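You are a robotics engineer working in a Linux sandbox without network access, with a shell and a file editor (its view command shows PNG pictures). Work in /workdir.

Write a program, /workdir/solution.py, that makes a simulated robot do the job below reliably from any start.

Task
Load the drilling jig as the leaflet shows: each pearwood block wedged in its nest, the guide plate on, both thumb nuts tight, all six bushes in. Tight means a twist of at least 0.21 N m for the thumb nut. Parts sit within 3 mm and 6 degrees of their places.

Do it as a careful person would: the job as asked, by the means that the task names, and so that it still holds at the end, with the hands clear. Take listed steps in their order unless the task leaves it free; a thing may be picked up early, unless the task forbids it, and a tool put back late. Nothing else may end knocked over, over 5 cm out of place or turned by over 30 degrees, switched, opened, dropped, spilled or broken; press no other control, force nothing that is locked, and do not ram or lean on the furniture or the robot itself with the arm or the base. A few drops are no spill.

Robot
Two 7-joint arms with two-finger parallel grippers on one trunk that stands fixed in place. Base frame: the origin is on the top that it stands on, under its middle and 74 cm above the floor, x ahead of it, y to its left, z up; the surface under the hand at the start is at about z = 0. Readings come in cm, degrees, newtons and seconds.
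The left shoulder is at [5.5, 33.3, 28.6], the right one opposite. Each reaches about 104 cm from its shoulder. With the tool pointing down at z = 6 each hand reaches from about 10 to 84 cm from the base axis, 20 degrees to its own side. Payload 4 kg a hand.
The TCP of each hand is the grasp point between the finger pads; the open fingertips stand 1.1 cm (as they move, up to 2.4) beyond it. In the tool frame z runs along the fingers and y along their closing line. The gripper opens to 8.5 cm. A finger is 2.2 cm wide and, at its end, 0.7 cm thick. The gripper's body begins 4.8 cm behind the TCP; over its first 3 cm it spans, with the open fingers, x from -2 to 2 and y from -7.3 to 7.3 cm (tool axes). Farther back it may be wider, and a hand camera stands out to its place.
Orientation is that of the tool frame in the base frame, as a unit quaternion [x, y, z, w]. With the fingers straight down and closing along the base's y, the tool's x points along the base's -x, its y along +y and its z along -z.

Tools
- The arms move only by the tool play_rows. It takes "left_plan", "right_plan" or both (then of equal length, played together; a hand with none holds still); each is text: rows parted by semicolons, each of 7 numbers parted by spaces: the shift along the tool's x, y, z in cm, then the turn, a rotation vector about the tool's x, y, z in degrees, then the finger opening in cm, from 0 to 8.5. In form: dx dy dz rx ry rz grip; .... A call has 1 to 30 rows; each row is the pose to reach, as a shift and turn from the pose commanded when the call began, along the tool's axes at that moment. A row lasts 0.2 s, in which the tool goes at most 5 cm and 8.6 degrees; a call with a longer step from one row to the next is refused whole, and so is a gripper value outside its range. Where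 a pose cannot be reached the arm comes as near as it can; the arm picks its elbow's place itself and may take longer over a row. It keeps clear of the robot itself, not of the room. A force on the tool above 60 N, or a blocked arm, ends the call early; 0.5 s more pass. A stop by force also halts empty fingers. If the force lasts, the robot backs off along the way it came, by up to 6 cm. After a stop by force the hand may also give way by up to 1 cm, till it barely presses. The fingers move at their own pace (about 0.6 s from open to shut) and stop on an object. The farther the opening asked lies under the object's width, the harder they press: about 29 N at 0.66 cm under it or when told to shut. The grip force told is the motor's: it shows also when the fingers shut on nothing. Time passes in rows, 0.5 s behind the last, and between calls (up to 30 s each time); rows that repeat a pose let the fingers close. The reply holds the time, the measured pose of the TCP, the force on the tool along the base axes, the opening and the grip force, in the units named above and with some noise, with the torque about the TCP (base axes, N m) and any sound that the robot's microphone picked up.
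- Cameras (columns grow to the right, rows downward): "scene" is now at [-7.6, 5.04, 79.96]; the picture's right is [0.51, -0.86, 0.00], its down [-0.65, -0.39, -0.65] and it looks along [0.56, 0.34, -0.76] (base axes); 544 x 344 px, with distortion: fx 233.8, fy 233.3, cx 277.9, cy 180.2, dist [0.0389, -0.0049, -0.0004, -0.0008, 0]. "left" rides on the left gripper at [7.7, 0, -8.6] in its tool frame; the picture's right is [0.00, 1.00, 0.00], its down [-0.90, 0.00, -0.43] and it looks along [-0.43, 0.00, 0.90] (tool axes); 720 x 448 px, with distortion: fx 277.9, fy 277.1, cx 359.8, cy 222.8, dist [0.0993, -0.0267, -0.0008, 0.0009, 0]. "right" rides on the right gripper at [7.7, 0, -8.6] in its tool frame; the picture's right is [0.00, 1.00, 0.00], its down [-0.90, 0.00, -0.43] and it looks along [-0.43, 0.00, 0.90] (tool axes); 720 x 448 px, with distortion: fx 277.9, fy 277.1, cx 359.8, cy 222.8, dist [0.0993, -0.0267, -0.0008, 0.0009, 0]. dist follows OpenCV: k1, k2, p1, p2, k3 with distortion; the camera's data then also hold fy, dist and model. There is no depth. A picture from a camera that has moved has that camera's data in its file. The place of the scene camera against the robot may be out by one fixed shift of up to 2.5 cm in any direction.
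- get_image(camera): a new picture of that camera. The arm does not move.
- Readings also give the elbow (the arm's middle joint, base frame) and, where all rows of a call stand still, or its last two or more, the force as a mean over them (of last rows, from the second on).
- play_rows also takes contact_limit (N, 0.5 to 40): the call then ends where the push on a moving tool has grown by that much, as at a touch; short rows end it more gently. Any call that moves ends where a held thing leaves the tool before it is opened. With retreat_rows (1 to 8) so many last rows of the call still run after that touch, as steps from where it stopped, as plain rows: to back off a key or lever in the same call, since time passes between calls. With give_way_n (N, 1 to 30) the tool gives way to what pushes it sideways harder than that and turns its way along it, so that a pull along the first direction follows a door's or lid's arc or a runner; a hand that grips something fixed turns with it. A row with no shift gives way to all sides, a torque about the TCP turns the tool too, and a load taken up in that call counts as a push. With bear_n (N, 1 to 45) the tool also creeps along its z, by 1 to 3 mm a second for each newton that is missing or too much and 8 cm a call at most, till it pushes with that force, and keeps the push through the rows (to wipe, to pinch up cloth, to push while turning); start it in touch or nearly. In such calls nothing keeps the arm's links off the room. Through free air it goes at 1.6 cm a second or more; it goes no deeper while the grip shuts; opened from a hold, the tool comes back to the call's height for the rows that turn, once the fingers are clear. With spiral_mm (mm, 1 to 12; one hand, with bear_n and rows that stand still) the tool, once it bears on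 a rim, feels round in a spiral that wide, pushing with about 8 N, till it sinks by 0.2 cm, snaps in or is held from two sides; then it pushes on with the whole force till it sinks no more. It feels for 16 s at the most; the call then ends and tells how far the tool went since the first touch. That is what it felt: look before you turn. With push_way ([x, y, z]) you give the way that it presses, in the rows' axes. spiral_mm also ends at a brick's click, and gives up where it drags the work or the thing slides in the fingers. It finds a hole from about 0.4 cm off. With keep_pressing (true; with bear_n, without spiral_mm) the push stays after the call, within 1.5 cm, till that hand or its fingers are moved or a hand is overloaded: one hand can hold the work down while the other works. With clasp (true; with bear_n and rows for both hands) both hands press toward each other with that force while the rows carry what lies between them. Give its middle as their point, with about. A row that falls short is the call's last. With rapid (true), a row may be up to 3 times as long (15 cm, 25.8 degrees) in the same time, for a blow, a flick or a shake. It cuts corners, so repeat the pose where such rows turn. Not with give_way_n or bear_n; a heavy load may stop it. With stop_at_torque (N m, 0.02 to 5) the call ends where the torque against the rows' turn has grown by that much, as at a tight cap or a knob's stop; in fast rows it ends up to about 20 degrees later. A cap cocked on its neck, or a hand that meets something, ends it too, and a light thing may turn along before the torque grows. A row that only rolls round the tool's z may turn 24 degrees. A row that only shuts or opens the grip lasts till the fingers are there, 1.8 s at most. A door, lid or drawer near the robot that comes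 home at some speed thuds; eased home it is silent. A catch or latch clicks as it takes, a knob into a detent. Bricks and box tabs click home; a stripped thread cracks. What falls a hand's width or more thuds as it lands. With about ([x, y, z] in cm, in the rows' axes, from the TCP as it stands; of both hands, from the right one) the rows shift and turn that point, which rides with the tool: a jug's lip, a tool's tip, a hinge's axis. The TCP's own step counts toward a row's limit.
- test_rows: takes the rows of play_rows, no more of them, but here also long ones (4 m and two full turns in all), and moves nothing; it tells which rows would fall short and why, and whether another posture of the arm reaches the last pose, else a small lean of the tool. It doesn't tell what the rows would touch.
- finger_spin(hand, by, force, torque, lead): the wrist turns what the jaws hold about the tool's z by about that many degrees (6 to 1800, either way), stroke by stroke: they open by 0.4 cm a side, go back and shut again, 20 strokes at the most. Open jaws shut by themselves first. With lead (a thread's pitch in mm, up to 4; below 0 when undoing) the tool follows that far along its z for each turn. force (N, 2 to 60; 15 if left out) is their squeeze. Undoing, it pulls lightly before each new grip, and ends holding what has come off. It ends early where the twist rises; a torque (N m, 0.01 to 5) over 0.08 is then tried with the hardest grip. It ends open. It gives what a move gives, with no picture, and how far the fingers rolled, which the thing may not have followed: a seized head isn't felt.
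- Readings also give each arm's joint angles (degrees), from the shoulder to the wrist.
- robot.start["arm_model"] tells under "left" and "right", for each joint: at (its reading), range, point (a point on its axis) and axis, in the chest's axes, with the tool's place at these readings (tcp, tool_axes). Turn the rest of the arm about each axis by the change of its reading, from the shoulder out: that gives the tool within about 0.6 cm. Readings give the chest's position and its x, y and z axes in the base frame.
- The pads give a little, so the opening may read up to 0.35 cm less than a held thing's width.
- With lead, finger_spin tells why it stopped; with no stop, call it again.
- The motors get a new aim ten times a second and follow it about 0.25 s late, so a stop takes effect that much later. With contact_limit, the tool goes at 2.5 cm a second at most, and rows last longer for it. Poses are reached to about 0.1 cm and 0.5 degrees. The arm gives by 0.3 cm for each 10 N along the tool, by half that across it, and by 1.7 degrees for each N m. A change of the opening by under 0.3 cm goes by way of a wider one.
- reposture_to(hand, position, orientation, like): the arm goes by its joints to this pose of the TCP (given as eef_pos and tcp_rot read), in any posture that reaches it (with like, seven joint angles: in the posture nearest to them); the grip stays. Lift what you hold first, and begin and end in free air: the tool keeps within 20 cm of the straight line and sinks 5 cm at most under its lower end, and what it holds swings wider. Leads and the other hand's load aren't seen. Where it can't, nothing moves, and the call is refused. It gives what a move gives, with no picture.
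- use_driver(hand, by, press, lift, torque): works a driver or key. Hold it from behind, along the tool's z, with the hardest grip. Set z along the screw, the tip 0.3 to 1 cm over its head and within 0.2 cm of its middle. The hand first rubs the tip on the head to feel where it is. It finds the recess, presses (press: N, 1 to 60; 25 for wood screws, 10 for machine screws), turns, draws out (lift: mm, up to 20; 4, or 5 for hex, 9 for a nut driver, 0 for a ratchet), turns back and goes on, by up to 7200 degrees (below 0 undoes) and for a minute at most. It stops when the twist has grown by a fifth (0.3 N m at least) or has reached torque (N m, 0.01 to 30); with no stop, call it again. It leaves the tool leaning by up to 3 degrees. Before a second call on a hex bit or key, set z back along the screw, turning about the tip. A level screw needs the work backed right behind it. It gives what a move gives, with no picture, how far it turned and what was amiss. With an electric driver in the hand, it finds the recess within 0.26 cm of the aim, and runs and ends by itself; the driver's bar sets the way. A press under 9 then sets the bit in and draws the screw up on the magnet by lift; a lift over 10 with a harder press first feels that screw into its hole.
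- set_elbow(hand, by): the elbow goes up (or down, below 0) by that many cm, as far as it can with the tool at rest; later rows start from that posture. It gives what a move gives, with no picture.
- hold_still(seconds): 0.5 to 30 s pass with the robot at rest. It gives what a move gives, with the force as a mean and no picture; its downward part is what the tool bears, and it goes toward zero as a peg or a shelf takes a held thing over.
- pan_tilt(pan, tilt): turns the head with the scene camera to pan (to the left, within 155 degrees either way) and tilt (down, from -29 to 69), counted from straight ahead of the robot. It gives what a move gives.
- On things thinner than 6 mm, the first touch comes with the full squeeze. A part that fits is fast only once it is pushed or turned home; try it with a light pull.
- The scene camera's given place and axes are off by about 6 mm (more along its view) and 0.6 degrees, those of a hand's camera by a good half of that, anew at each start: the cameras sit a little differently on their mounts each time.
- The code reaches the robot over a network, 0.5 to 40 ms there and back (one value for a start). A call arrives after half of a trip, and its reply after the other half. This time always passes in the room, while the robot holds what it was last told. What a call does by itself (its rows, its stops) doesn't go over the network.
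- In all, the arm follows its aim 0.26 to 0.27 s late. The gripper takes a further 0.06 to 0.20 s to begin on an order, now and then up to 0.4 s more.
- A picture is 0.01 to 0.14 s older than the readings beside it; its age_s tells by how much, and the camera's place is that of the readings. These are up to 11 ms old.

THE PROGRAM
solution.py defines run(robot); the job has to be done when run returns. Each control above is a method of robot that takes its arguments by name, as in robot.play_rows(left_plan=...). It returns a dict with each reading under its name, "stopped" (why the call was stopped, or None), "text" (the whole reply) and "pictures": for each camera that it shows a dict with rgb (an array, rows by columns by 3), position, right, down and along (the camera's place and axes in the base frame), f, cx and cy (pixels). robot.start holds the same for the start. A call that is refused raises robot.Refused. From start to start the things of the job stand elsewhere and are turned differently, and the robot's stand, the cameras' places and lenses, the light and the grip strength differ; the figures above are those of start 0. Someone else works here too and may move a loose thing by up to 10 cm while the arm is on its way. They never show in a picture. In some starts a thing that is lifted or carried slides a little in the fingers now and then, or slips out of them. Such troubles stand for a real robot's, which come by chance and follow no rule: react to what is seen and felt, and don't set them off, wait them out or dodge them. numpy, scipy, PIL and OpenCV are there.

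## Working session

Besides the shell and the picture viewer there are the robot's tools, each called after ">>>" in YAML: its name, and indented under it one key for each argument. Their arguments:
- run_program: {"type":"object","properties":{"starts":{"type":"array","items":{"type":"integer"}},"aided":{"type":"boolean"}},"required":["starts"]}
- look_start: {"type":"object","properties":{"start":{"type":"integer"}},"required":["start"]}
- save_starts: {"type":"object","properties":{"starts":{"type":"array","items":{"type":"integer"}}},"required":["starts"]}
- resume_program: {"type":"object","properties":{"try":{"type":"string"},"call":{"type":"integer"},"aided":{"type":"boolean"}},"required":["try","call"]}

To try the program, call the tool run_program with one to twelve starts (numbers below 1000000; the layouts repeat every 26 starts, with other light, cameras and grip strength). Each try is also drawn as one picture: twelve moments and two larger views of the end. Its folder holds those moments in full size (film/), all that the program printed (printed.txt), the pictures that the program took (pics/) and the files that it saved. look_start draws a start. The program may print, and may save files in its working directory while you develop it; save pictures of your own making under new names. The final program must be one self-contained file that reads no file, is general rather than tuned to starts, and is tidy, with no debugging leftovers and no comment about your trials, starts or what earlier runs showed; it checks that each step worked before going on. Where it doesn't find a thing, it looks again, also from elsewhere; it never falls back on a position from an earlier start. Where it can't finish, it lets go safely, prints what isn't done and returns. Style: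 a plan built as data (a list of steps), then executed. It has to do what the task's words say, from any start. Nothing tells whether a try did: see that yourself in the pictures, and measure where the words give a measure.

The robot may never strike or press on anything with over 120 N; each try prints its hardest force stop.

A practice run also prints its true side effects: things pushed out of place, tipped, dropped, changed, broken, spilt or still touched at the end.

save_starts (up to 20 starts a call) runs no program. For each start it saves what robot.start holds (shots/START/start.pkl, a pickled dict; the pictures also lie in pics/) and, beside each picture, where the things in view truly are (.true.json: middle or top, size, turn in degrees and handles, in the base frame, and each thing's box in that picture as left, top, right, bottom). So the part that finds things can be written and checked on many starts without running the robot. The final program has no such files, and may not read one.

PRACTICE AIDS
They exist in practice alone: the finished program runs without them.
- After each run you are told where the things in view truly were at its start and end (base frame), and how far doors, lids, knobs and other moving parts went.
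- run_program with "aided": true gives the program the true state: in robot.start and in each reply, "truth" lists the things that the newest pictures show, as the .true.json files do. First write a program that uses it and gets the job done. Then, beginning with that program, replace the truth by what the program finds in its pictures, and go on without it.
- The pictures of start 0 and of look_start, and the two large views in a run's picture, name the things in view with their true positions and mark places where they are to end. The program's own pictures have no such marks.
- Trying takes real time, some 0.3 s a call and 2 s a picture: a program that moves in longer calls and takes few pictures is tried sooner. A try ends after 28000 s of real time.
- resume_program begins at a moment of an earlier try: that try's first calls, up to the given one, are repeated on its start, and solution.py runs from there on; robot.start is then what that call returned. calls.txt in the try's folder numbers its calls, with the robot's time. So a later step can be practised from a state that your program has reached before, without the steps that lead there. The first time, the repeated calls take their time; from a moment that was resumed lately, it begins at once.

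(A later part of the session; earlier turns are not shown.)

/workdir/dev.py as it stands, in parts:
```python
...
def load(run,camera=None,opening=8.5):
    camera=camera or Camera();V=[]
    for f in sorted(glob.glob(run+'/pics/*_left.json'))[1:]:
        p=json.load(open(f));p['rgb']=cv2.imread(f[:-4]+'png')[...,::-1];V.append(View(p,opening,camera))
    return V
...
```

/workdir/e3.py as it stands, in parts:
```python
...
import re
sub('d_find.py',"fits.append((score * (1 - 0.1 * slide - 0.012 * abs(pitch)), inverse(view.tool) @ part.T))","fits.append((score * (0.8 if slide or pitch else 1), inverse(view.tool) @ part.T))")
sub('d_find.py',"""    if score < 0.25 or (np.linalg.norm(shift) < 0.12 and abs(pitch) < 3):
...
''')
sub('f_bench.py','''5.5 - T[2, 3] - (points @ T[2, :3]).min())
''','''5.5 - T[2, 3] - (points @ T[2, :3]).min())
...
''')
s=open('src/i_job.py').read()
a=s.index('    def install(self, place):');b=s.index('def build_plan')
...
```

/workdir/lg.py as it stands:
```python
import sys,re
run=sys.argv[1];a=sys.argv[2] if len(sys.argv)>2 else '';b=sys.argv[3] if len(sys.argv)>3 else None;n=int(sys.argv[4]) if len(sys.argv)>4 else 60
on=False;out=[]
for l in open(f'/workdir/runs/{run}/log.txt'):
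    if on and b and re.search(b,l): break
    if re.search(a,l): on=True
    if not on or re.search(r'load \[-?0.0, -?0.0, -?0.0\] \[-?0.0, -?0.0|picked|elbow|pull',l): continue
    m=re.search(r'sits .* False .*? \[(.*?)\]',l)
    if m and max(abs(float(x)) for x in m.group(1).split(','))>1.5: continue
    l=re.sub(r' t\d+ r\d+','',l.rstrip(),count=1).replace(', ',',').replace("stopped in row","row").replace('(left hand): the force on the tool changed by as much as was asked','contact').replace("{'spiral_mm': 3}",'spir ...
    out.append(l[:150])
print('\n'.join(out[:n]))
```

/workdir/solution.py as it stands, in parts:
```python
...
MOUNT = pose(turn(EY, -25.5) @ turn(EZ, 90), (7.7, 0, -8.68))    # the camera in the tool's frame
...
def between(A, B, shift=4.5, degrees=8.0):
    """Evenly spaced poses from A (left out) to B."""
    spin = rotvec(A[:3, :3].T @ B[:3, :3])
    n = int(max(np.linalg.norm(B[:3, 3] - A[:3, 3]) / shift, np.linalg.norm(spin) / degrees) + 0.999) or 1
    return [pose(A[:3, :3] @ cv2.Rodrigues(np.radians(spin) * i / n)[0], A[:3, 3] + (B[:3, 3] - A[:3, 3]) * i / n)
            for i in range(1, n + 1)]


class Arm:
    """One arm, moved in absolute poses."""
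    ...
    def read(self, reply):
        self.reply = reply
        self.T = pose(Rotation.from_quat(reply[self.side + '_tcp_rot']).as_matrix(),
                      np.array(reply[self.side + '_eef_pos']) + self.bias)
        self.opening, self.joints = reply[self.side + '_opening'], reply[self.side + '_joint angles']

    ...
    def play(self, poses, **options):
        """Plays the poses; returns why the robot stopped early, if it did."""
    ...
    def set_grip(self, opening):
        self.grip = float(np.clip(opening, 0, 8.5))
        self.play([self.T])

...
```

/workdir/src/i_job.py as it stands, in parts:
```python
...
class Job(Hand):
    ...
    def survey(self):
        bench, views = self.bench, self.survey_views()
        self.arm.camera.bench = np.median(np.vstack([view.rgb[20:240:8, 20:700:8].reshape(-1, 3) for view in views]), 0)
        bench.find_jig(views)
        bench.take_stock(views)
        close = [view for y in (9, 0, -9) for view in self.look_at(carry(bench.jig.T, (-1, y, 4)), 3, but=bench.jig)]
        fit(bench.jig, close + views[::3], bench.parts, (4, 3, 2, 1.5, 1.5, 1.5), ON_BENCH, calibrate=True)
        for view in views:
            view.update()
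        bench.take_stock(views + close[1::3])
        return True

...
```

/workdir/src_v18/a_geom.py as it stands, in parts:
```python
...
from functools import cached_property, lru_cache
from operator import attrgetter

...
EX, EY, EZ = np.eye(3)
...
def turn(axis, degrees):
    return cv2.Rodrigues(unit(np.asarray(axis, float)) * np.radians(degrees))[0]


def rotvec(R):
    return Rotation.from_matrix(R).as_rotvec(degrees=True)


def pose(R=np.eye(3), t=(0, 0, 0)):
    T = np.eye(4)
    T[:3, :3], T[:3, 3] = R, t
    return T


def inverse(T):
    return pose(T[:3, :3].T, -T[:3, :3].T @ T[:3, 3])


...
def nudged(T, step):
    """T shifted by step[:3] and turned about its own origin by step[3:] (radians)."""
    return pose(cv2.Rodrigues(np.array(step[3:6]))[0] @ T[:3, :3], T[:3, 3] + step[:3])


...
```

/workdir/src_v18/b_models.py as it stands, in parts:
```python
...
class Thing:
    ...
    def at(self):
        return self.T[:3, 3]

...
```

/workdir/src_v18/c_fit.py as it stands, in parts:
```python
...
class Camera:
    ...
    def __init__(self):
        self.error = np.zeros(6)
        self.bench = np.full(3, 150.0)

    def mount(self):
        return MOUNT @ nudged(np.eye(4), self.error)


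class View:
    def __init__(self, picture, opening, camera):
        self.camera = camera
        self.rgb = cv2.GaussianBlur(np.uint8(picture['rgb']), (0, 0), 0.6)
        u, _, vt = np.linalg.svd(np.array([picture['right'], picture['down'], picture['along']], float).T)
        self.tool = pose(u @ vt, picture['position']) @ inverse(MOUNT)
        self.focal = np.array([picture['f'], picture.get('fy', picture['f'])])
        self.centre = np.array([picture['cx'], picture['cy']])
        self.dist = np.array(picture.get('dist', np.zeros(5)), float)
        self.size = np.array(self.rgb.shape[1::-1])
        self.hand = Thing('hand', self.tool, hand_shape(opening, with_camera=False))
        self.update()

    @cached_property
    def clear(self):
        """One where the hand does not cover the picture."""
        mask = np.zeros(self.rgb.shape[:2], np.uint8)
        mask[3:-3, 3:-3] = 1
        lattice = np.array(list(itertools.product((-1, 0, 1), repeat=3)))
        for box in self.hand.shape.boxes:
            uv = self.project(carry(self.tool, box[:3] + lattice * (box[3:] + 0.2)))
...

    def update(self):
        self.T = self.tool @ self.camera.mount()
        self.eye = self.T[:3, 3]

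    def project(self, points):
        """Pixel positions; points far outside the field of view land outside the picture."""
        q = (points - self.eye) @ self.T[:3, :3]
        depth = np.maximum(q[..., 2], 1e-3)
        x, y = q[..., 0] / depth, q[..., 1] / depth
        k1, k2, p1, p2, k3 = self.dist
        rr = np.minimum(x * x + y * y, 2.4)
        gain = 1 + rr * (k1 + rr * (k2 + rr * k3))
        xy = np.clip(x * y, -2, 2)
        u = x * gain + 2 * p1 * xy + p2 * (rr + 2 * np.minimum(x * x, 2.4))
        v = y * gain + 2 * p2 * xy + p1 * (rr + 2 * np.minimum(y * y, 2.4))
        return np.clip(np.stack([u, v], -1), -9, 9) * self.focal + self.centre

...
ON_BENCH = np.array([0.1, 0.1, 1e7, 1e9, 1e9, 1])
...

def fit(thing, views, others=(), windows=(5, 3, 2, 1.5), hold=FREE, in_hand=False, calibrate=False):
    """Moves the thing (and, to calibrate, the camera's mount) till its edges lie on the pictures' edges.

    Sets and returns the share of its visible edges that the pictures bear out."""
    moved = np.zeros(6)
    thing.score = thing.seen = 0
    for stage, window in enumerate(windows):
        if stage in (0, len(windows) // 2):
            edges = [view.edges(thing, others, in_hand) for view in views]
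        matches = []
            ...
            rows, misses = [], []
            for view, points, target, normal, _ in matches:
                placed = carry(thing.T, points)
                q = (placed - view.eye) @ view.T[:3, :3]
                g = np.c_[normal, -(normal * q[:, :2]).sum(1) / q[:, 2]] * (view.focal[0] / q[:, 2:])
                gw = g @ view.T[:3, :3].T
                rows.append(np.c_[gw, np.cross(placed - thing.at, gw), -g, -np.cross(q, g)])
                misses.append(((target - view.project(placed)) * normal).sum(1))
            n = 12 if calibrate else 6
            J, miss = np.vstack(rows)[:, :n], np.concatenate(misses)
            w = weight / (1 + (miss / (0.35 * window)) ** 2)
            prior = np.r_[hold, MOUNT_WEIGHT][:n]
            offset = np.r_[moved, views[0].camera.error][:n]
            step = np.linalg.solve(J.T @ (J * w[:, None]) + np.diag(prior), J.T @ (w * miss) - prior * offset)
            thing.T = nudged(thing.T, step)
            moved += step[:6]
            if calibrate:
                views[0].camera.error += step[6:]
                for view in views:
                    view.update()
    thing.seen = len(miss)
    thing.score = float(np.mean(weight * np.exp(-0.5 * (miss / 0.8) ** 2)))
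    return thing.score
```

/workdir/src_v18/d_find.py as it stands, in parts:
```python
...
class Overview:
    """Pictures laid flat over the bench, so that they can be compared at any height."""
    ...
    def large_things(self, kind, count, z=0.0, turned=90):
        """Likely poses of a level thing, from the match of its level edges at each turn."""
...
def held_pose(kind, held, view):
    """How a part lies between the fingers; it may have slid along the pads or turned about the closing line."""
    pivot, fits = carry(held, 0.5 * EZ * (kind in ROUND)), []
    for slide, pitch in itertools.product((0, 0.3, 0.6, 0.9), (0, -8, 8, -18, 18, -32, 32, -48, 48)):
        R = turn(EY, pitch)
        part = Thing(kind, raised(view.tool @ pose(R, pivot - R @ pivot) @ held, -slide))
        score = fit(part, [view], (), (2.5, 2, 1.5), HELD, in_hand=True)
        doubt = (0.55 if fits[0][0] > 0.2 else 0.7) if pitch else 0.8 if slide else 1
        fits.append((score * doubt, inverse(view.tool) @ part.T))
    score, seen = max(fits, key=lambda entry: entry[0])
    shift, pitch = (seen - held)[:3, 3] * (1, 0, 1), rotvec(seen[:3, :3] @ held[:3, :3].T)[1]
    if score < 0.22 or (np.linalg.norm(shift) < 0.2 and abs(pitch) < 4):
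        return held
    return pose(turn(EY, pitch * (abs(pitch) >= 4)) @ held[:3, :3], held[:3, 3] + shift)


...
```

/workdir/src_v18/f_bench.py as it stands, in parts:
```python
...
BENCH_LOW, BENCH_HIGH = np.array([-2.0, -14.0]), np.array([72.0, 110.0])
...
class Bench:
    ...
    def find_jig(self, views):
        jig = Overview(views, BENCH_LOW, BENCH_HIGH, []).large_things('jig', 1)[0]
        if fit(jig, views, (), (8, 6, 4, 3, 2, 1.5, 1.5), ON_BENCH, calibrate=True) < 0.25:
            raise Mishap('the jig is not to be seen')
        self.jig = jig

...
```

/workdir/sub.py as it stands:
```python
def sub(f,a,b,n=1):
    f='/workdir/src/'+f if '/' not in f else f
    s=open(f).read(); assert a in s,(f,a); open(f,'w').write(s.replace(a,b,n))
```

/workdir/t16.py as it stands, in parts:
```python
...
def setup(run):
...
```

View /workdir/v/a.png

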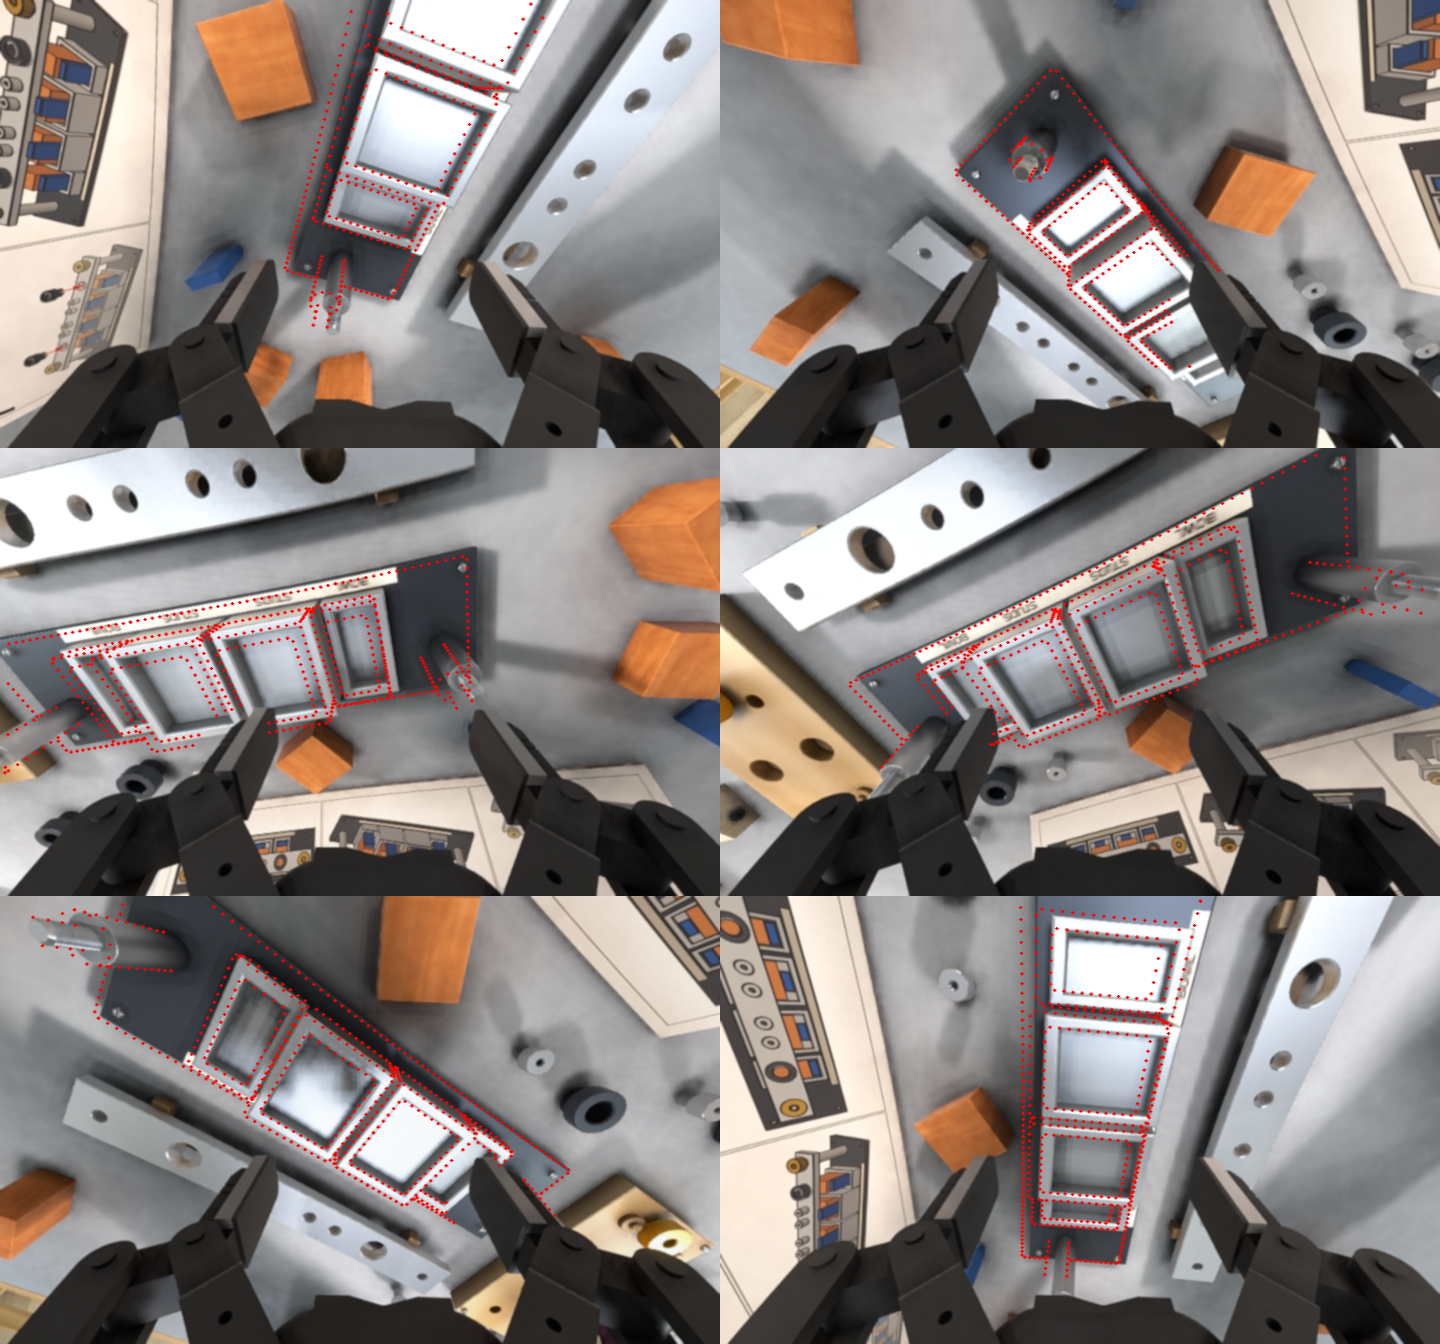

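```bash
cd /workdir; cat > t36.py <<'E'
from t16 import *
for run in sys.argv[1:]:
  b,views,close,tr=setup('runs/'+run);cam=views[0].camera
  T0=Overview(views, BENCH_LOW, BENCH_HIGH, []).large_things('jig', 1)[0].T;print(run,T0[:3,3].round(2))
  for off in [(0,0,0)]+list(itertools.product((-.4,.4),repeat=3)):
    cam.error=np.r_[off,0,0,0.]
    for v in views+close: v.update()
    j=Thing('jig',T0);t0=time.time()
    fit(j, views, (), (8, 6, 4, 3, 2, 1.5, 1.5), ON_BENCH, calibrate=True);a='%s %s %.2f %s %s %.1fs'%(off,j.at[:2].round(2),j.score,cam.error[:3].round(2),np.degrees(cam.error[3:]).round(2),time.time()-t0)
    for v in views+close: v.update()
    fit(j, close + views[::3], [], (4, 3, 2, 1.5, 1.5, 1.5), ON_BENCH, calibrate=True);print(a,'|',j.at[:2].round(2),round(j.score,2),cam.error[:3].round(2),np.degrees(cam.error[3:]).round(2))
E
python3 t36.py 026_start127 026_start111
```

```text
026_start127 [34.4 45.6  0. ]
(0, 0, 0) [34.17 45.74] 0.41 [ 0.05  0.05 -0.13] [-0.59 -0.56  0.38] 0.5s | [34.1  45.79] 0.39 [ 0.    0.21 -0.3 ] [-0.43 -0.75  0.13]
(-0.4, -0.4, -0.4) [34.   46.04] 0.52 [-0.6  -0.03 -0.46] [-0.77 -0.32 -0.38] 0.5s | [33.87 46.01] 0.62 [-0.49  0.33 -0.37] [-0.3  -0.46 -0.36]
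(-0.4, -0.4, 0.4) [34.46 45.86] 0.34 [-0.39 -0.26 -0.41] [-0.53  0.08 -0.06] 0.5s | [34.43 45.91] 0.33 [-0.38 -0.11 -0.58] [-0.22  0.12 -0.25]
(-0.4, 0.4, -0.4) [33.85 45.99] 0.64 [-0.49  0.34 -0.33] [-0.33 -0.48 -0.38] 0.5s | [33.86 46.01] 0.62 [-0.49  0.33 -0.37] [-0.3  -0.47 -0.36]
(-0.4, 0.4, 0.4) [33.89 45.94] 0.44 [-0.65  0.28 -0.03] [-0.53  0.06 -0.34] 0.5s | [33.84 46.  ] 0.62 [-0.49  0.36 -0.35] [-0.28 -0.47 -0.39]
(0.4, -0.4, -0.4) [34.56 45.7 ] 0.33 [ 0.17 -0.1  -0.64] [-0.02 -0.39  0.29] 0.5s | [34.52 45.7 ] 0.33 [ 0.12  0.16 -0.57] [ 0.28 -0.34  0.07]
(0.4, -0.4, 0.4) [34.53 45.73] 0.32 [-0.09 -0.18 -0.13] [-0.37  0.19  0.69] 0.5s | [34.51 45.78] 0.3 [ 0.05 -0.   -0.26] [-0.26 -0.22  0.64]
(0.4, 0.4, -0.4) [34.03 45.49] 0.37 [ 0.04  0.18 -0.02] [-0.78 -0.19  0.26] 0.5s | [34.05 45.51] 0.35 [-0.07  0.34 -0.18] [-0.43 -0.07  0.26]
(0.4, 0.4, 0.4) [34.3  45.71] 0.36 [ 0.14  0.18 -0.01] [-0.34 -0.39  0.42] 0.4s | [34.17 45.76] 0.35 [-0.03  0.23 -0.06] [-0.34 -0.39  0.29]
026_start111 [34.  46.4  0. ]
(0, 0, 0) [33.7  46.02] 0.66 [0.27 0.03 0.78] [-0.5   0.04 -0.17] 0.4s | [33.69 46.02] 0.63 [0.31 0.05 0.78] [-0.42  0.01 -0.13]
(-0.4, -0.4, -0.4) [33.58 46.52] 0.32 [-0.45  0.05 -0.01] [ 0.21  0.25 -0.58] 0.4s | [33.53 46.55] 0.3 [-0.48  0.16 -0.03] [ 0.42  0.33 -0.67]
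(-0.4, -0.4, 0.4) [33.68 46.41] 0.38 [-0.32 -0.24  0.53] [-0.59  0.47 -0.51] 0.4s | [33.59 46.39] 0.38 [-0.25 -0.18  0.7 ] [-0.74  0.52 -0.71]
(-0.4, 0.4, -0.4) [33.81 46.25] 0.36 [0.17 0.49 0.05] [ 0.33 -0.22 -0.59] 0.4s | [33.74 46.21] 0.34 [0.26 0.46 0.13] [ 0.3  -0.38 -0.72]
(-0.4, 0.4, 0.4) [33.77 46.28] 0.42 [-0.19 -0.01  0.64] [-0.62  0.48 -0.21] 0.4s | [33.66 46.1 ] 0.49 [0.17 0.01 0.75] [-0.49  0.15 -0.31]
(0.4, -0.4, -0.4) [33.66 46.03] 0.57 [ 0.33 -0.03  0.77] [-0.57 -0.1  -0.11] 0.4s | [33.69 46.02] 0.63 [0.31 0.05 0.78] [-0.43  0.01 -0.13]
(0.4, -0.4, 0.4) [33.7  46.02] 0.66 [0.28 0.03 0.78] [-0.5   0.03 -0.16] 0.4s | [33.69 46.02] 0.63 [0.31 0.05 0.78] [-0.42  0.01 -0.13]
(0.4, 0.4, -0.4) [33.79 46.06] 0.48 [0.12 0.14 0.45] [-0.35  0.51  0.15] 0.4s | [33.69 46.02] 0.63 [0.31 0.05 0.78] [-0.42  0.01 -0.13]
(0.4, 0.4, 0.4) [33.7  46.02] 0.66 [0.28 0.03 0.78] [-0.5   0.03 -0.16] 0.4s | [33.69 46.02] 0.63 [0.31 0.05 0.78] [-0.43  0.01 -0.13]
```

```bash
cd /workdir; cat > e1.py <<'E'
from sub import sub
s=open('/workdir/src/c_fit.py').read().rstrip('\n')+'''


def calibrate(thing, views, others=()):
    """Fits a thing on the bench and the camera's mount together. Since such a fit may settle on the wrong edges,
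    it is begun from many guesses of the mount."""
    camera = views[0].camera
    start, error, fits = thing.T, camera.error, []
    for offset in itertools.product((0, -0.45, 0.45), repeat=3):
        thing.T, camera.error = start, error + np.r_[offset, 0, 0, 0]
        fit(thing, views, others, (10, 8, 6, 4, 3, 2, 1.5, 1.5), ON_BENCH, with_mount=True)
        fits.append((thing.score, thing.T, camera.error))
    thing.score, thing.T, camera.error = max(fits, key=itemgetter(0))


'''
open('/workdir/src/c_fit.py','w').write(s)
sub('a_geom.py',"import attrgetter","import attrgetter, itemgetter")
sub('c_fit.py',"in_hand=False, calibrate=False)","in_hand=False, with_mount=False)")
sub('c_fit.py',"(and, to calibrate, the camera's mount)","(and, if asked, the camera's mount)")
sub('c_fit.py',"12 if calibrate else 6","12 if with_mount else 6")
sub('c_fit.py','''            if calibrate:
                views[0].camera.error += step[6:]
                for view in views:
                    view.update()
''','''            if with_mount:
                views[0].camera.error = views[0].camera.error + step[6:]
''')
sub('c_fit.py','''        self.error = np.zeros(6)
        self.bench = np.full(3, 150.0)

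    def mount(self):
        return MOUNT @ nudged(np.eye(4), self.error)
''','''        self.error = np.zeros(6)
        self.bench = np.full(3, 150.0)

    @property
    def error(self):
        return self._error

    @error.setter
    def error(self, error):
        self._error, self.mount = error, MOUNT @ nudged(np.eye(4), error)
''')
sub('c_fit.py','''with_camera=False))
        self.update()
''','''with_camera=False))

    @property
    def T(self):
        return self.tool @ self.camera.mount

    @property
    def eye(self):
        return self.T[:3, 3]
''')
sub('c_fit.py','''    def update(self):
        self.T = self.tool @ self.camera.mount()
        self.eye = self.T[:3, 3]

''','')
sub('c_fit.py',"q = (points - self.eye) @ self.T[:3, :3]\n        depth","T = self.T\n        q = (points - T[:3, 3]) @ T[:3, :3]\n        depth")
sub('f_bench.py','''        if fit(jig, views, (), (8, 6, 4, 3, 2, 1.5, 1.5), ON_BENCH, calibrate=True) < 0.25:
''','''        calibrate(jig, views)
        if jig.score < 0.3:
''')
sub('i_job.py','''        fit(bench.jig, close + views[::3], bench.parts, (4, 3, 2, 1.5, 1.5, 1.5), ON_BENCH, calibrate=True)
        for view in views:
            view.update()
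''','''        calibrate(bench.jig, close + views[::3], bench.parts)
''')
sub('d_find.py',"key=lambda entry: entry[0])","key=itemgetter(0))")
E
PYTHONPATH=. python3 e1.py; cat > t36.py <<'E'
from t16 import *
rng=np.random.default_rng(1)
for run in sys.argv[1:]:
  b,views,close,tr=setup('runs/'+run);cam=views[0].camera;tools=[v.tool for v in views+close]
  for k in range(3):
    if k:   # a fresh error of 1.6 times the usual size
        want=rng.normal(size=6)*np.r_[.35,.35,.55,np.radians([.45]*3)]
        for v,T in zip(views+close,tools): v.tool=T@true@inverse(MOUNT@nudged(np.eye(4),want))
    cam.error=np.zeros(6);t0=time.time()
    b.find_jig(views);a='%s %.2f'%(b.jig.at[:2].round(2),b.jig.score)
    calibrate(b.jig,close+views[::3]);print(run,a,'|',b.jig.at[:2].round(2),round(b.jig.score,2),cam.error[:3].round(2),np.degrees(cam.error[3:]).round(2),'%.0fs'%(time.time()-t0),(cam.error-want)[:3].round(2) if k else '',flush=True)
    if not k: true=cam.mount
E
(python3 t36.py 026_start127 026_start111 026_start104 023_start9 023_start10 > /tmp/cal.txt 2>&1 &) ; cat > ex1.py <<'E'
def run(robot):
    arm=Arm.__new__(Arm);arm.robot=robot;arm.side='left';arm.bias=np.zeros(3);arm.grip=4;arm.read(robot.start)
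    for rep in range(2):
        arm.set_grip(0);arm.play([arm.T]*3);T0=arm.T;r=arm.reply;print('grip',r['left_gripper_force'],r['left_opening'],r['left_wrist_torque'],r['left_eef_pos']);out=[]
        for k in range(14):
            r=robot.play_rows(left_plan='0 0 0 0 0 3 0;0 0 0 0 0 3 0;0 0 0 0 0 3 0');arm.read(r)
            out.append('%.0f:%.2f'%(rotvec(T0[:3,:3].T@arm.T[:3,:3])[2],r['left_wrist_torque'][2]))
        print(' '.join(out),r['left_gripper_force'],r['left_opening'],r['left_contact_force'])
        arm.set_grip(4);arm.play(between(arm.T,T0@pose(turn(EZ,-20),(0,0,.25))))
    for f in (20,40,60):
        r=robot.finger_spin(hand='left',by=60,force=f,torque=.3,lead=1.25);print(f,r['fingers rolled'],r['stopped'],r['text'].split('head pan')[1][20:]);arm.read(r);arm.grip=4;arm.play(between(arm.T,T0))
E
cat src/[a-e]_*.py ex1.py > solution.py
```

```text
(no output)
```

>>> resume_program:
  try: "026_start128"
  call: 605

```text
start 128: the program ran to its end; ended at 1077 s after 42 calls; force stops 0; side effects: none; picture: runs/027_start128/film.png
truly, at the start (base frame, cm): pearwood block middle [35.5, 74.2, 2.3], turned -27.0 degrees; locking wedge middle [43.8, 80.1, 2.0], turned -121.0 degrees; pearwood block middle [5.5, 62.1, 1.3], turned -72.0 degrees; locking wedge middle [5.7, 80.9, 2.0], turned 100.0 degrees; pearwood block middle [17.7, 89.0, 1.3], turned -152.0 degrees; locking wedge middle [34.6, 69.3, 2.0], turned 162.0 degrees; pearwood block middle [16.5, 67.0, 2.3], turned -49.0 degrees; locking wedge middle [6.6, 47.8, 2.0], turned 146.0 degrees; guide plate middle [22.1, 46.0, 1.7], turned -90.0 degrees; small drill bush middle [38.5, 35.6, 0.8], turned 92.0 degrees; small drill bush middle [41.5, 35.4, 1.1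], turned -158.0 degrees; small drill bush middle [41.8, 23.1, 1.1], turned -58.0 degrees; small drill bush middle [54.7, 14.5, 1.1], turned 96.0 degrees; large drill bush middle [14.4, 20.3, 1.1], turned -28.0 degrees; large drill bush middle [51.5, 20.0, 1.1], turned -17.0 degrees; thumb nut middle [23.6, 23.0, 2.6], turned -102.0 degrees
truly, at the end (base frame, cm): pearwood block middle [33.0, 54.5, 3.5], turned -141.0 degrees; locking wedge middle [30.3, 42.7, 5.1], turned -90.0 degrees; pearwood block middle [33.1, 49.2, 4.4], turned 180.0 degrees; locking wedge middle [30.3, 49.2, 5.1], turned 90.0 degrees; pearwood block middle [33.0, 42.8, 4.4], turned 90.0 degrees; locking wedge middle [30.3, 54.5, 3.2], turned 90.0 degrees; pearwood block middle [33.0, 37.5, 3.5], turned -51.0 degrees; locking wedge middle [30.3, 37.6, 3.2], turned 90.0 degrees; guide plate middle [33.8, 46.0, 6.5], turned -90.0 degrees; small drill bush middle [38.5, 35.6, 0.8], turned 92.0 degrees; small drill bush middle [41.5, 35.4, 1.1], turned -158.0 degrees; small drill bush middle [41.8, 23.1, 1.1], turned -58.0 degrees; small drill bush middle [54.7, 14.5, 1.1], turned 96.0 degrees; large drill bush middle [14.4, 20.3, 1.1], turned -28.0 degrees; large drill bush middle [51.5, 20.0, 1.1], turned -17.0 degrees; thumb nut middle [33.8, 60.0, 7.7], turned -60.0 degrees
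grip 19.0 2.73 [0.01, 0.04, 0.0] [33.79, 59.96, 9.94]
3:0.03 6:-0.15 9:-0.02 12:-0.09 15:0.04 17:0.35 20:0.21 23:0.21 26:0.23 30:0.23 33:0.24 36:0.15 39:0.08 42:0.08 19.8 2.85 [0.4, 0.3, 0.6]
grip 20.3 2.72 [0.0, -0.01, 0.18] [33.88, 60.06, 9.74]
3:0.08 6:0.17 9:0.17 12:0.10 15:0.14 18:-0.06 21:0.07 24:-0.05 27:-0.03 30:-0.01 33:-0.15 36:0.03 38:0.38 42:0.23 19.8 2.63 [0.0, -0.4, 0.3]
20 11.0 the twist at the wrist rose to the torque asked for 
fingers rolled: 11.0
strokes: 2
stopped: the twist at the wrist rose to the torque asked for
40 60.0 None 
fingers rolled: 60.0
strokes: 1
60 60.0 None 
fingers rolled: 60.0
strokes: 1
```

```bash
cat /tmp/cal.txt
```

```text
026_start127 [33.85 46.  ] 0.64 | [33.86 46.01] 0.62 [-0.49  0.34 -0.37] [-0.3  -0.47 -0.36] 29s 
026_start127 [33.84 46.02] 0.64 | [33.86 46.  ] 0.62 [0.11 0.28 0.18] [-0.59  0.42  0.2 ] 28s [-0.01 -0.    0.  ]
026_start127 [33.84 46.01] 0.64 | [33.86 46.01] 0.62 [-0.19  0.2   0.2 ] [0.13 0.01 0.24] 25s [ 0. -0. -0.]
026_start111 [33.69 46.03] 0.66 | [33.69 46.01] 0.63 [0.31 0.05 0.78] [-0.43  0.01 -0.13] 24s 
026_start111 [33.7  46.02] 0.66 | [33.69 46.01] 0.63 [-0.26 -0.06 -0.26] [ 0.27  0.02 -0.13] 21s [ 0. -0.  0.]
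026_start111 [33.7  46.02] 0.66 | [33.69 46.01] 0.63 [-0.27 -0.09  0.  ] [-0.12  0.58  0.45] 24s [ 0. -0.  0.]
026_start104 [33.67 55.99] 0.64 | [33.69 56.  ] 0.62 [0.12 0.22 0.08] [-0.28  0.08  0.1 ] 26s 
026_start104 [33.67 55.99] 0.64 | [33.69 56.  ] 0.62 [-0.95 -0.66 -0.1 ] [-0.19  0.09  0.1 ] 26s [ 0.  0. -0.]
026_start104 [33.67 55.99] 0.64 | [33.69 56.  ] 0.62 [ 0.74 -0.39 -0.21] [0.91 0.29 0.3 ] 28s [-0. -0. -0.]
023_start9 [33.65 45.88] 0.64 | [33.69 45.89] 0.62 [-0.35  0.1  -0.82] [ 0.03 -0.06  0.29] 27s 
023_start9 [33.65 45.87] 0.64 | [33.69 45.89] 0.62 [-0.18 -0.57  0.09] [ 0.06 -0.55 -0.3 ] 25s [-0.  0. -0.]
023_start9 [33.65 45.87] 0.64 | [33.69 45.89] 0.62 [-0.03 -0.33 -0.05] [ 0.05  0.02 -0.23] 26s [ 0.  0. -0.]
023_start10 [33.76 46.1 ] 0.65 | [33.78 46.1 ] 0.64 [-0.12 -0.07  0.2 ] [-0.02 -0.48 -0.19] 24s 
023_start10 [33.76 46.1 ] 0.65 | [33.78 46.1 ] 0.64 [0.21 0.31 0.18] [-0.37  0.33 -0.23] 22s [ 0.  0. -0.]
023_start10 [33.76 46.1 ] 0.65 | [33.78 46.1 ] 0.64 [ 0.3  -0.38  0.5 ] [-0.01 -0.56 -0.14] 26s [-0. -0.  0.]
```

```bash
cd /workdir; python3 - <<'E'
import pickle,glob,numpy as np
for f in sorted(glob.glob('/workdir/runs/0[12]*/rec.pkl')):
    if int(f.split('/')[3][:3])<16: continue
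    L,H,S=pickle.load(open(f,'rb'));g=[r['left_gripper_force'] for n,k,r in L if 'left_gripper_force' in r and r['left_gripper_force']>5]
    sp=[('T' if r['stopped'] else 'F')+'%.0f'%r['fingers rolled'] for n,k,r in L if n=='finger_spin' and k['by']>0]
    if sp: print(f.split('/')[3],np.median(g).round(1),' '.join(s for s in sp if s!='F720')[:100])
E
```

```text
016_start0 28.8 T11 T2
016_start1 33.8 T11 T1 T17 T1
016_start13 32.8 T10 T1 T21 T1
016_start19 26.8 T11 T1 T11 T1
017_start11 28.8 T11 T1 T11 T1
017_start16 25.8 T11 T1 T1 T1
022_start22 35.8 T11 T1 T20 T1
023_start10 25.9 T11 T1 T10 T1
023_start17 28.8 T52 T1 T20 T1
023_start18 28.8 T11 T2 T45 T1
023_start20 24.8 T11 T1 T21 T1
023_start25 28.8 T10 T1 T11 T1
023_start6 40.8 T11 T1 T61 T1
023_start7 42.8 T1 T1 T11 T1
023_start9 27.8 T21 T1 T1 F60 T11 T1
026_start104 41.8 T11 T2 T20 T17
026_start107 41.8 T21 T1 T11 T10
026_start111 20.8 F483 T412 T1 T45 F60 T220 F60 T138 F60 T220 T45 T49
026_start116 24.8 T44 F60 T110 T22 T373 T49
026_start118 24.8 T44 F60 T45 T1 T681 T2
026_start121 37.8 T694 T1 T1 T0
026_start128 19.8 T21 F60 T1 F60 T327 F60 F326 T231 F60 T38 F60 T414 T394 F60 T263 F60 T248 F60 T249
```

```bash
cd /workdir; python3 lg.py 026_start116 '== small bush 4' '== large bush 1' 70 | cut -c1-140;  python3 lg.py 026_start104 '== block 1' '== block 2' 40 | cut -c1-120; python3 lg.py 026_start121 '== large bush 1' '== large bush 2' 40 | cut -c1-120
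```

```text
c703 p125 == small bush 4
c719 p130 inspect small bush 0 [34.36,-4.38,1.21] 0.18
c719 p130 search small bush [34.36034325 -4.37837005  1.20897261]
c749 p140 inspect small bush 5 [34.99,-18.11,1.04] 0.29
c749 p140 found [34.99,-18.11,1.04]
c764 p145 inspect small bush 5 [34.82,-18.57,1.36] 0.25
c764 p145   ! install there is no room for the fingers round the small bush
c765 p145 == small bush 4
c780 p150 inspect small bush 0 [34.82,-18.57,1.36] 0.25
c780 p150 search small bush [ 34.81636208 -18.57414055   1.35709623]
c810 p160 inspect small bush 5 [34.81,-18.51,1.18] 0.26
c810 p160 found [34.81,-18.51,1.18]
c825 p165 inspect small bush 0 [34.81,-18.51,1.18] 0.26
c825 p165   ! install the small bush cannot be made out
c826 p165 == small bush 4
c841 p170 inspect small bush 0 [34.81,-18.51,1.18] 0.26
c841 p170 search small bush [ 34.81039431 -18.51041534   1.1799422 ]
c871 p180 inspect small bush 0 [34.76,-18.39,1.15] 0.26
c886 p185 inspect small bush 0 [34.78,-7.57,1.14] 0.25
c887 p185   unreachable [35.0,-25.2,7.3] [-63.0,65.0,7.0,0.0,0.0,-70.0] left hand would fall short: row 7,8 (row 7: the arm would meet the o
c888 p185   unreachable [35.0,-25.2,7.3] [-63.0,65.0,7.0,0.0,0.0,-90.0] left hand would fall short: row 6 (row 6: the arm would meet the oth
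c889 p185   unreachable [35.0,-25.2,7.3] [-63.0,65.0,7.0,0.0,0.0,-50.0] left hand would fall short: row 9,10 (row 9: the arm would meet the 
c890 p185   unreachable [35.0,-25.2,7.3] [-63.0,65.0,7.0,0.0,0.0,-110.0] left hand would fall short: row 6 (row 6: the arm would meet the ot
c891 p185   unreachable [35.0,-25.2,7.3] [-63.0,65.0,7.0,0.0,0.0,-30.0] left hand would fall short: row 11,12,13 (row 11: the arm would meet
c892 p185   unreachable [35.0,-25.2,7.3] [-63.0,65.0,7.0,0.0,0.0,-130.0] left hand would fall short: row 7,8 (row 7: the arm would meet the 
c893 p185   unreachable [35.0,-25.2,7.3] [-63.0,65.0,7.0,0.0,0.0,-10.0] left hand would fall short: row 13,14,15 (row 13: the arm would meet
c894 p185   unreachable [35.0,-25.2,7.3] [-63.0,65.0,7.0,0.0,0.0,10.0] left hand would fall short: row 16,17,18 (row 16: the arm would meet 
c895 p185   unreachable [35.0,-25.2,7.3] [-63.0,65.0,7.0,0.0,0.0,30.0] left hand would fall short: row 18,19,20,21 (row 18: the arm would me
c896 p185   unreachable [35.0,-25.2,7.3] [-63.0,65.0,7.0,0.0,0.0,50.0] left hand would fall short: row 20,21,22,23 (row 20: the arm would me
c897 p185   unreachable [35.0,-25.2,7.3] [-63.0,65.0,7.0,0.0,0.0,70.0] left hand would fall short: row 20,21,22,23,24 (row 20: the arm would
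c898 p185   unreachable [35.0,-25.2,7.3] [-63.0,65.0,7.0,0.0,0.0,90.0] left hand would fall short: row 21,22,23,24 (row 21: the arm would me
c899 p185   unreachable [35.0,-25.2,7.3] [-63.0,65.0,7.0,0.0,0.0,110.0] left hand would fall short: row 20,21,22,23,24 (row 20: the arm woul
c900 p185   unreachable [35.0,-25.2,7.3] [-63.0,65.0,7.0,0.0,0.0,130.0] left hand would fall short: row 20,21,22,23,24 (row 20: joint 7 at i
c900 p185   ! inspect a place cannot be seen from two sides
c900 p185   ! search a place cannot be seen from two sides
c900 p185   ! install a place cannot be seen from two sides
c901 p185 == small bush 4
c901 p185 search small bush None
c963 p212 inspect small bush 5 [34.43,-4.55,1.29] 0.27
c963 p212 found [34.43,-4.55,1.29]
c978 p217 inspect small bush 5 [34.47,-5.05,1.3] 0.26
c980 p217   unreachable [47.2,22.2,2.9] [5.0,46.0,3.0,-28.0,11.0,-111.0] left hand would fall short: row 23,24 (row 23: joint 6,7 at its end
c982 p217 grip small bush lean 5>30 w 1.6 2.3 held [-0.3,0.0,1.96] to [47.0,21.5,1.1]
c992 p218   ! go row 7 contact,as far along as th
c992 p218   ! pick_up row 7 contact,as far along as th
c992 p218   ! install row 7 contact,as far along as th
c993 p218 == small bush 4
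c1009 p223 inspect small bush 0 [34.5,-5.05,1.3] 0.26
c1009 p223 search small bush [34.49918023 -5.05394573  1.30481709]
c1039 p233 inspect small bush 0 [34.77,-7.59,1.11] 0.24
c1054 p238 inspect small bush 0 [34.48,-3.73,0.96] 0.23
c1069 p243 inspect small bush 0 [21.21,-13.57,0.9] 0.21
c1084 p248 inspect small bush 0 [29.43,-13.52,1.1] 0.18
c1153 p275 inspect small bush 5 [16.59,31.0,1.1] 0.45
c1153 p275 found [16.59,31.0,1.1]
c1162 p277 inspect small bush 2 [16.6,31.01,1.19] 0.47
c1164 p277 grip small bush lean 31>30 w 1.6 2.8 held [0.3,-0.0,2.25] to [16.0,65.5,1.1]
c1181 p279 let go [0.09,0.08,0.1]
c1185 p279 == small bush 4
c1192 p281 inspect small bush 2 [16.09,65.53,1.1] 0.45
c1194 p281 grip small bush lean 0>0 w 1.6 2.8 held [0.0,-0.0,2.69] to [33.8,41.6,7.0]
c1217 p283 sink [0.1,-0.06,0.86]
c1218 p283   press 6 spiral [33.99,41.57,9.62] [-0.5,-0.1,-0.1] ): it sank and bears again,or is held from two sides; the comm []
c1220 p283 let go [0.1,-0.05,-0.13]
c1229 p285 sits small bush 4 True 0.77 90 [0.1,-0.02,-0.0] t1
c76 p31 == block 1
c76 p31 aside wedge [25.8,66.1,1.4]
c82 p33 inspect wedge 2 [25.84,66.13,1.28] 0.52
c84 p33 grip wedge lean 22>40 w 2.4 3.6 held [-0.6,0.0,1.55] to [11.0,70.0,2.0]
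c99 p35 let go [-0.03,-0.04,0.06]
c103 p35 == block 1
c103 p35 aside small bush [24.8,51.3,1.1]
c110 p37 inspect small bush 2 [24.78,51.28,1.1] 0.44
c112 p37 grip small bush lean 0>0 w 1.6 2.8 held [-0.9,0.0,1.54] to [10.0,80.5,1.1]
c125 p38   ! go the small bush is not between the fingers as it should be
c125 p38   ! set_aside the small bush is not between the fingers as it should be
c125 p38   ! install the small bush is not between the fingers as it should be
c126 p38 search small bush [22.54499623 64.22159158  7.25599438]
c160 p48 inspect small bush 5 [26.7,67.75,0.8] 0.31
c160 p48 found [26.7,67.75,0.8]
c160 p48 == block 1
c160 p48 aside wedge [25.9,71.6,0.8]
c168 p50 inspect wedge 2 [25.86,71.7,1.38] 0.48
c170 p50 grip wedge lean 25>40 w 2.4 2.8 held [0.0,0.0,2.15] to [10.0,80.5,2.0]
c185 p52 let go [-0.08,-0.05,0.08]
c188 p52 == block 1
c188 p52 aside small bush [26.7,67.8,0.8]
c209 p57 inspect small bush 5 [26.71,67.73,0.8] 0.35
c211 p57 grip small bush lean 25>25 w 2.56 3.26 held [0.0,-0.08,2.21] to [12.0,61.5,0.8]
c222 p58   ! pick_up the small bush is not between the fingers as it should be
c222 p58   ! set_aside the small bush is not between the fingers as it should be
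c222 p58   ! install the small bush is not between the fingers as it should be
c222 p58 let go [14.56,6.43,0.44]
c227 p58 == block 1
c227 p58 aside small bush [26.6,67.9,1.2]
c247 p63 inspect small bush 5 [26.95,67.82,0.8] 0.29
c249 p63 grip small bush lean 0>0 w 2.46 3.66 held [-0.5,-0.04,1.97] to [12.0,61.5,0.8]
c266 p65 let go [-0.02,0.05,-0.0]
c269 p65 == block 1
c276 p67 inspect block 2 [20.18,76.26,2.25] 0.41
c278 p67 grip block lean 0>0 w 2.6 3.8 held [0.0,0.0,3.61] to [33.0,64.5,3.5]
c294 p69 sink [-0.0,-0.01,1.03]
c295 p69   press 6 spiral [32.75,64.73,7.07] [-1.3,-8.6,5.8]  []
c298 p69 let go [-0.03,0.09,0.04]
c309 p71 sits block 1 True 0.54 181 [-0.06,-0.05,0.1] t1
c806 p147 == large bush 1
c813 p149 inspect large bush 2 [36.97,34.33,1.9] 0.41
c815 p149 grip large bush lean 0>0 w 3.0 4.2 held [-0.6,0.0,2.61] to [33.7,54.5,7.0]
c834 p151 load [0.26,0.0,-0.09] [-0.0,32.4,-0.0]
c834 p151   ! install the large bush has slid in the fingers
c834 p151 put aside
c842 p153 let go [-8.67,16.05,-5.74]
c846 p153 == large bush 1
c854 p155 inspect large bush 2 [25.05,70.68,1.1] 0.49
c856 p155 grip large bush lean 0>0 w 3.0 4.2 held [-0.0,0.0,2.61] to [33.7,54.5,7.0]
c873 p157 sink [0.01,-0.0,-0.08]
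c875 p157 let go [-0.0,0.01,-0.08]
c884 p159 sits large bush 1 True 0.83 164 [0.02,0.04,-0.08] t1
```

```bash
cd /workdir && ls && wc -l src/*.py && cat mk.sh
```

```text
base.py
dev.py
e1.py
e2.py
e3.py
ex1.py
ex2.py
ex3.py
ex4.py
ex5.py
ex6.py
grid.py
inject.py
lg.py
lg.sh
mk.sh
patch.py
pics
resume.py
runs
shots
solution.py
src
src_v17
src_v18
start0
sub.py
t1.py
t10.py
t11.py
t12.py
t13.py
t14.py
t15.py
t16.py
t17.py
t18.py
t19.py
t2.py
t20.py
t21.py
t22.py
t23.py
t24.py
t25.py
t26.py
t27.py
t28.py
t29.py
t3.py
t30.py
t31.py
t32.py
t33.py
t34.py
t35.py
t36.py
t4.py
t5.py
t6.py
t7.py
t8.py
t9.py
tab.py
tri0.py
v
  204 src/a_geom.py
  184 src/b_models.py
  196 src/c_fit.py
  292 src/d_find.py
  181 src/e_arm.py
  197 src/f_bench.py
  181 src/g_grasp.py
  287 src/h_hand.py
  360 src/i_job.py
 2082 total
cd /workdir; cat src/[a-z]_*.py ${1-patch.py} > solution.py; python3 -c "import solution"
```

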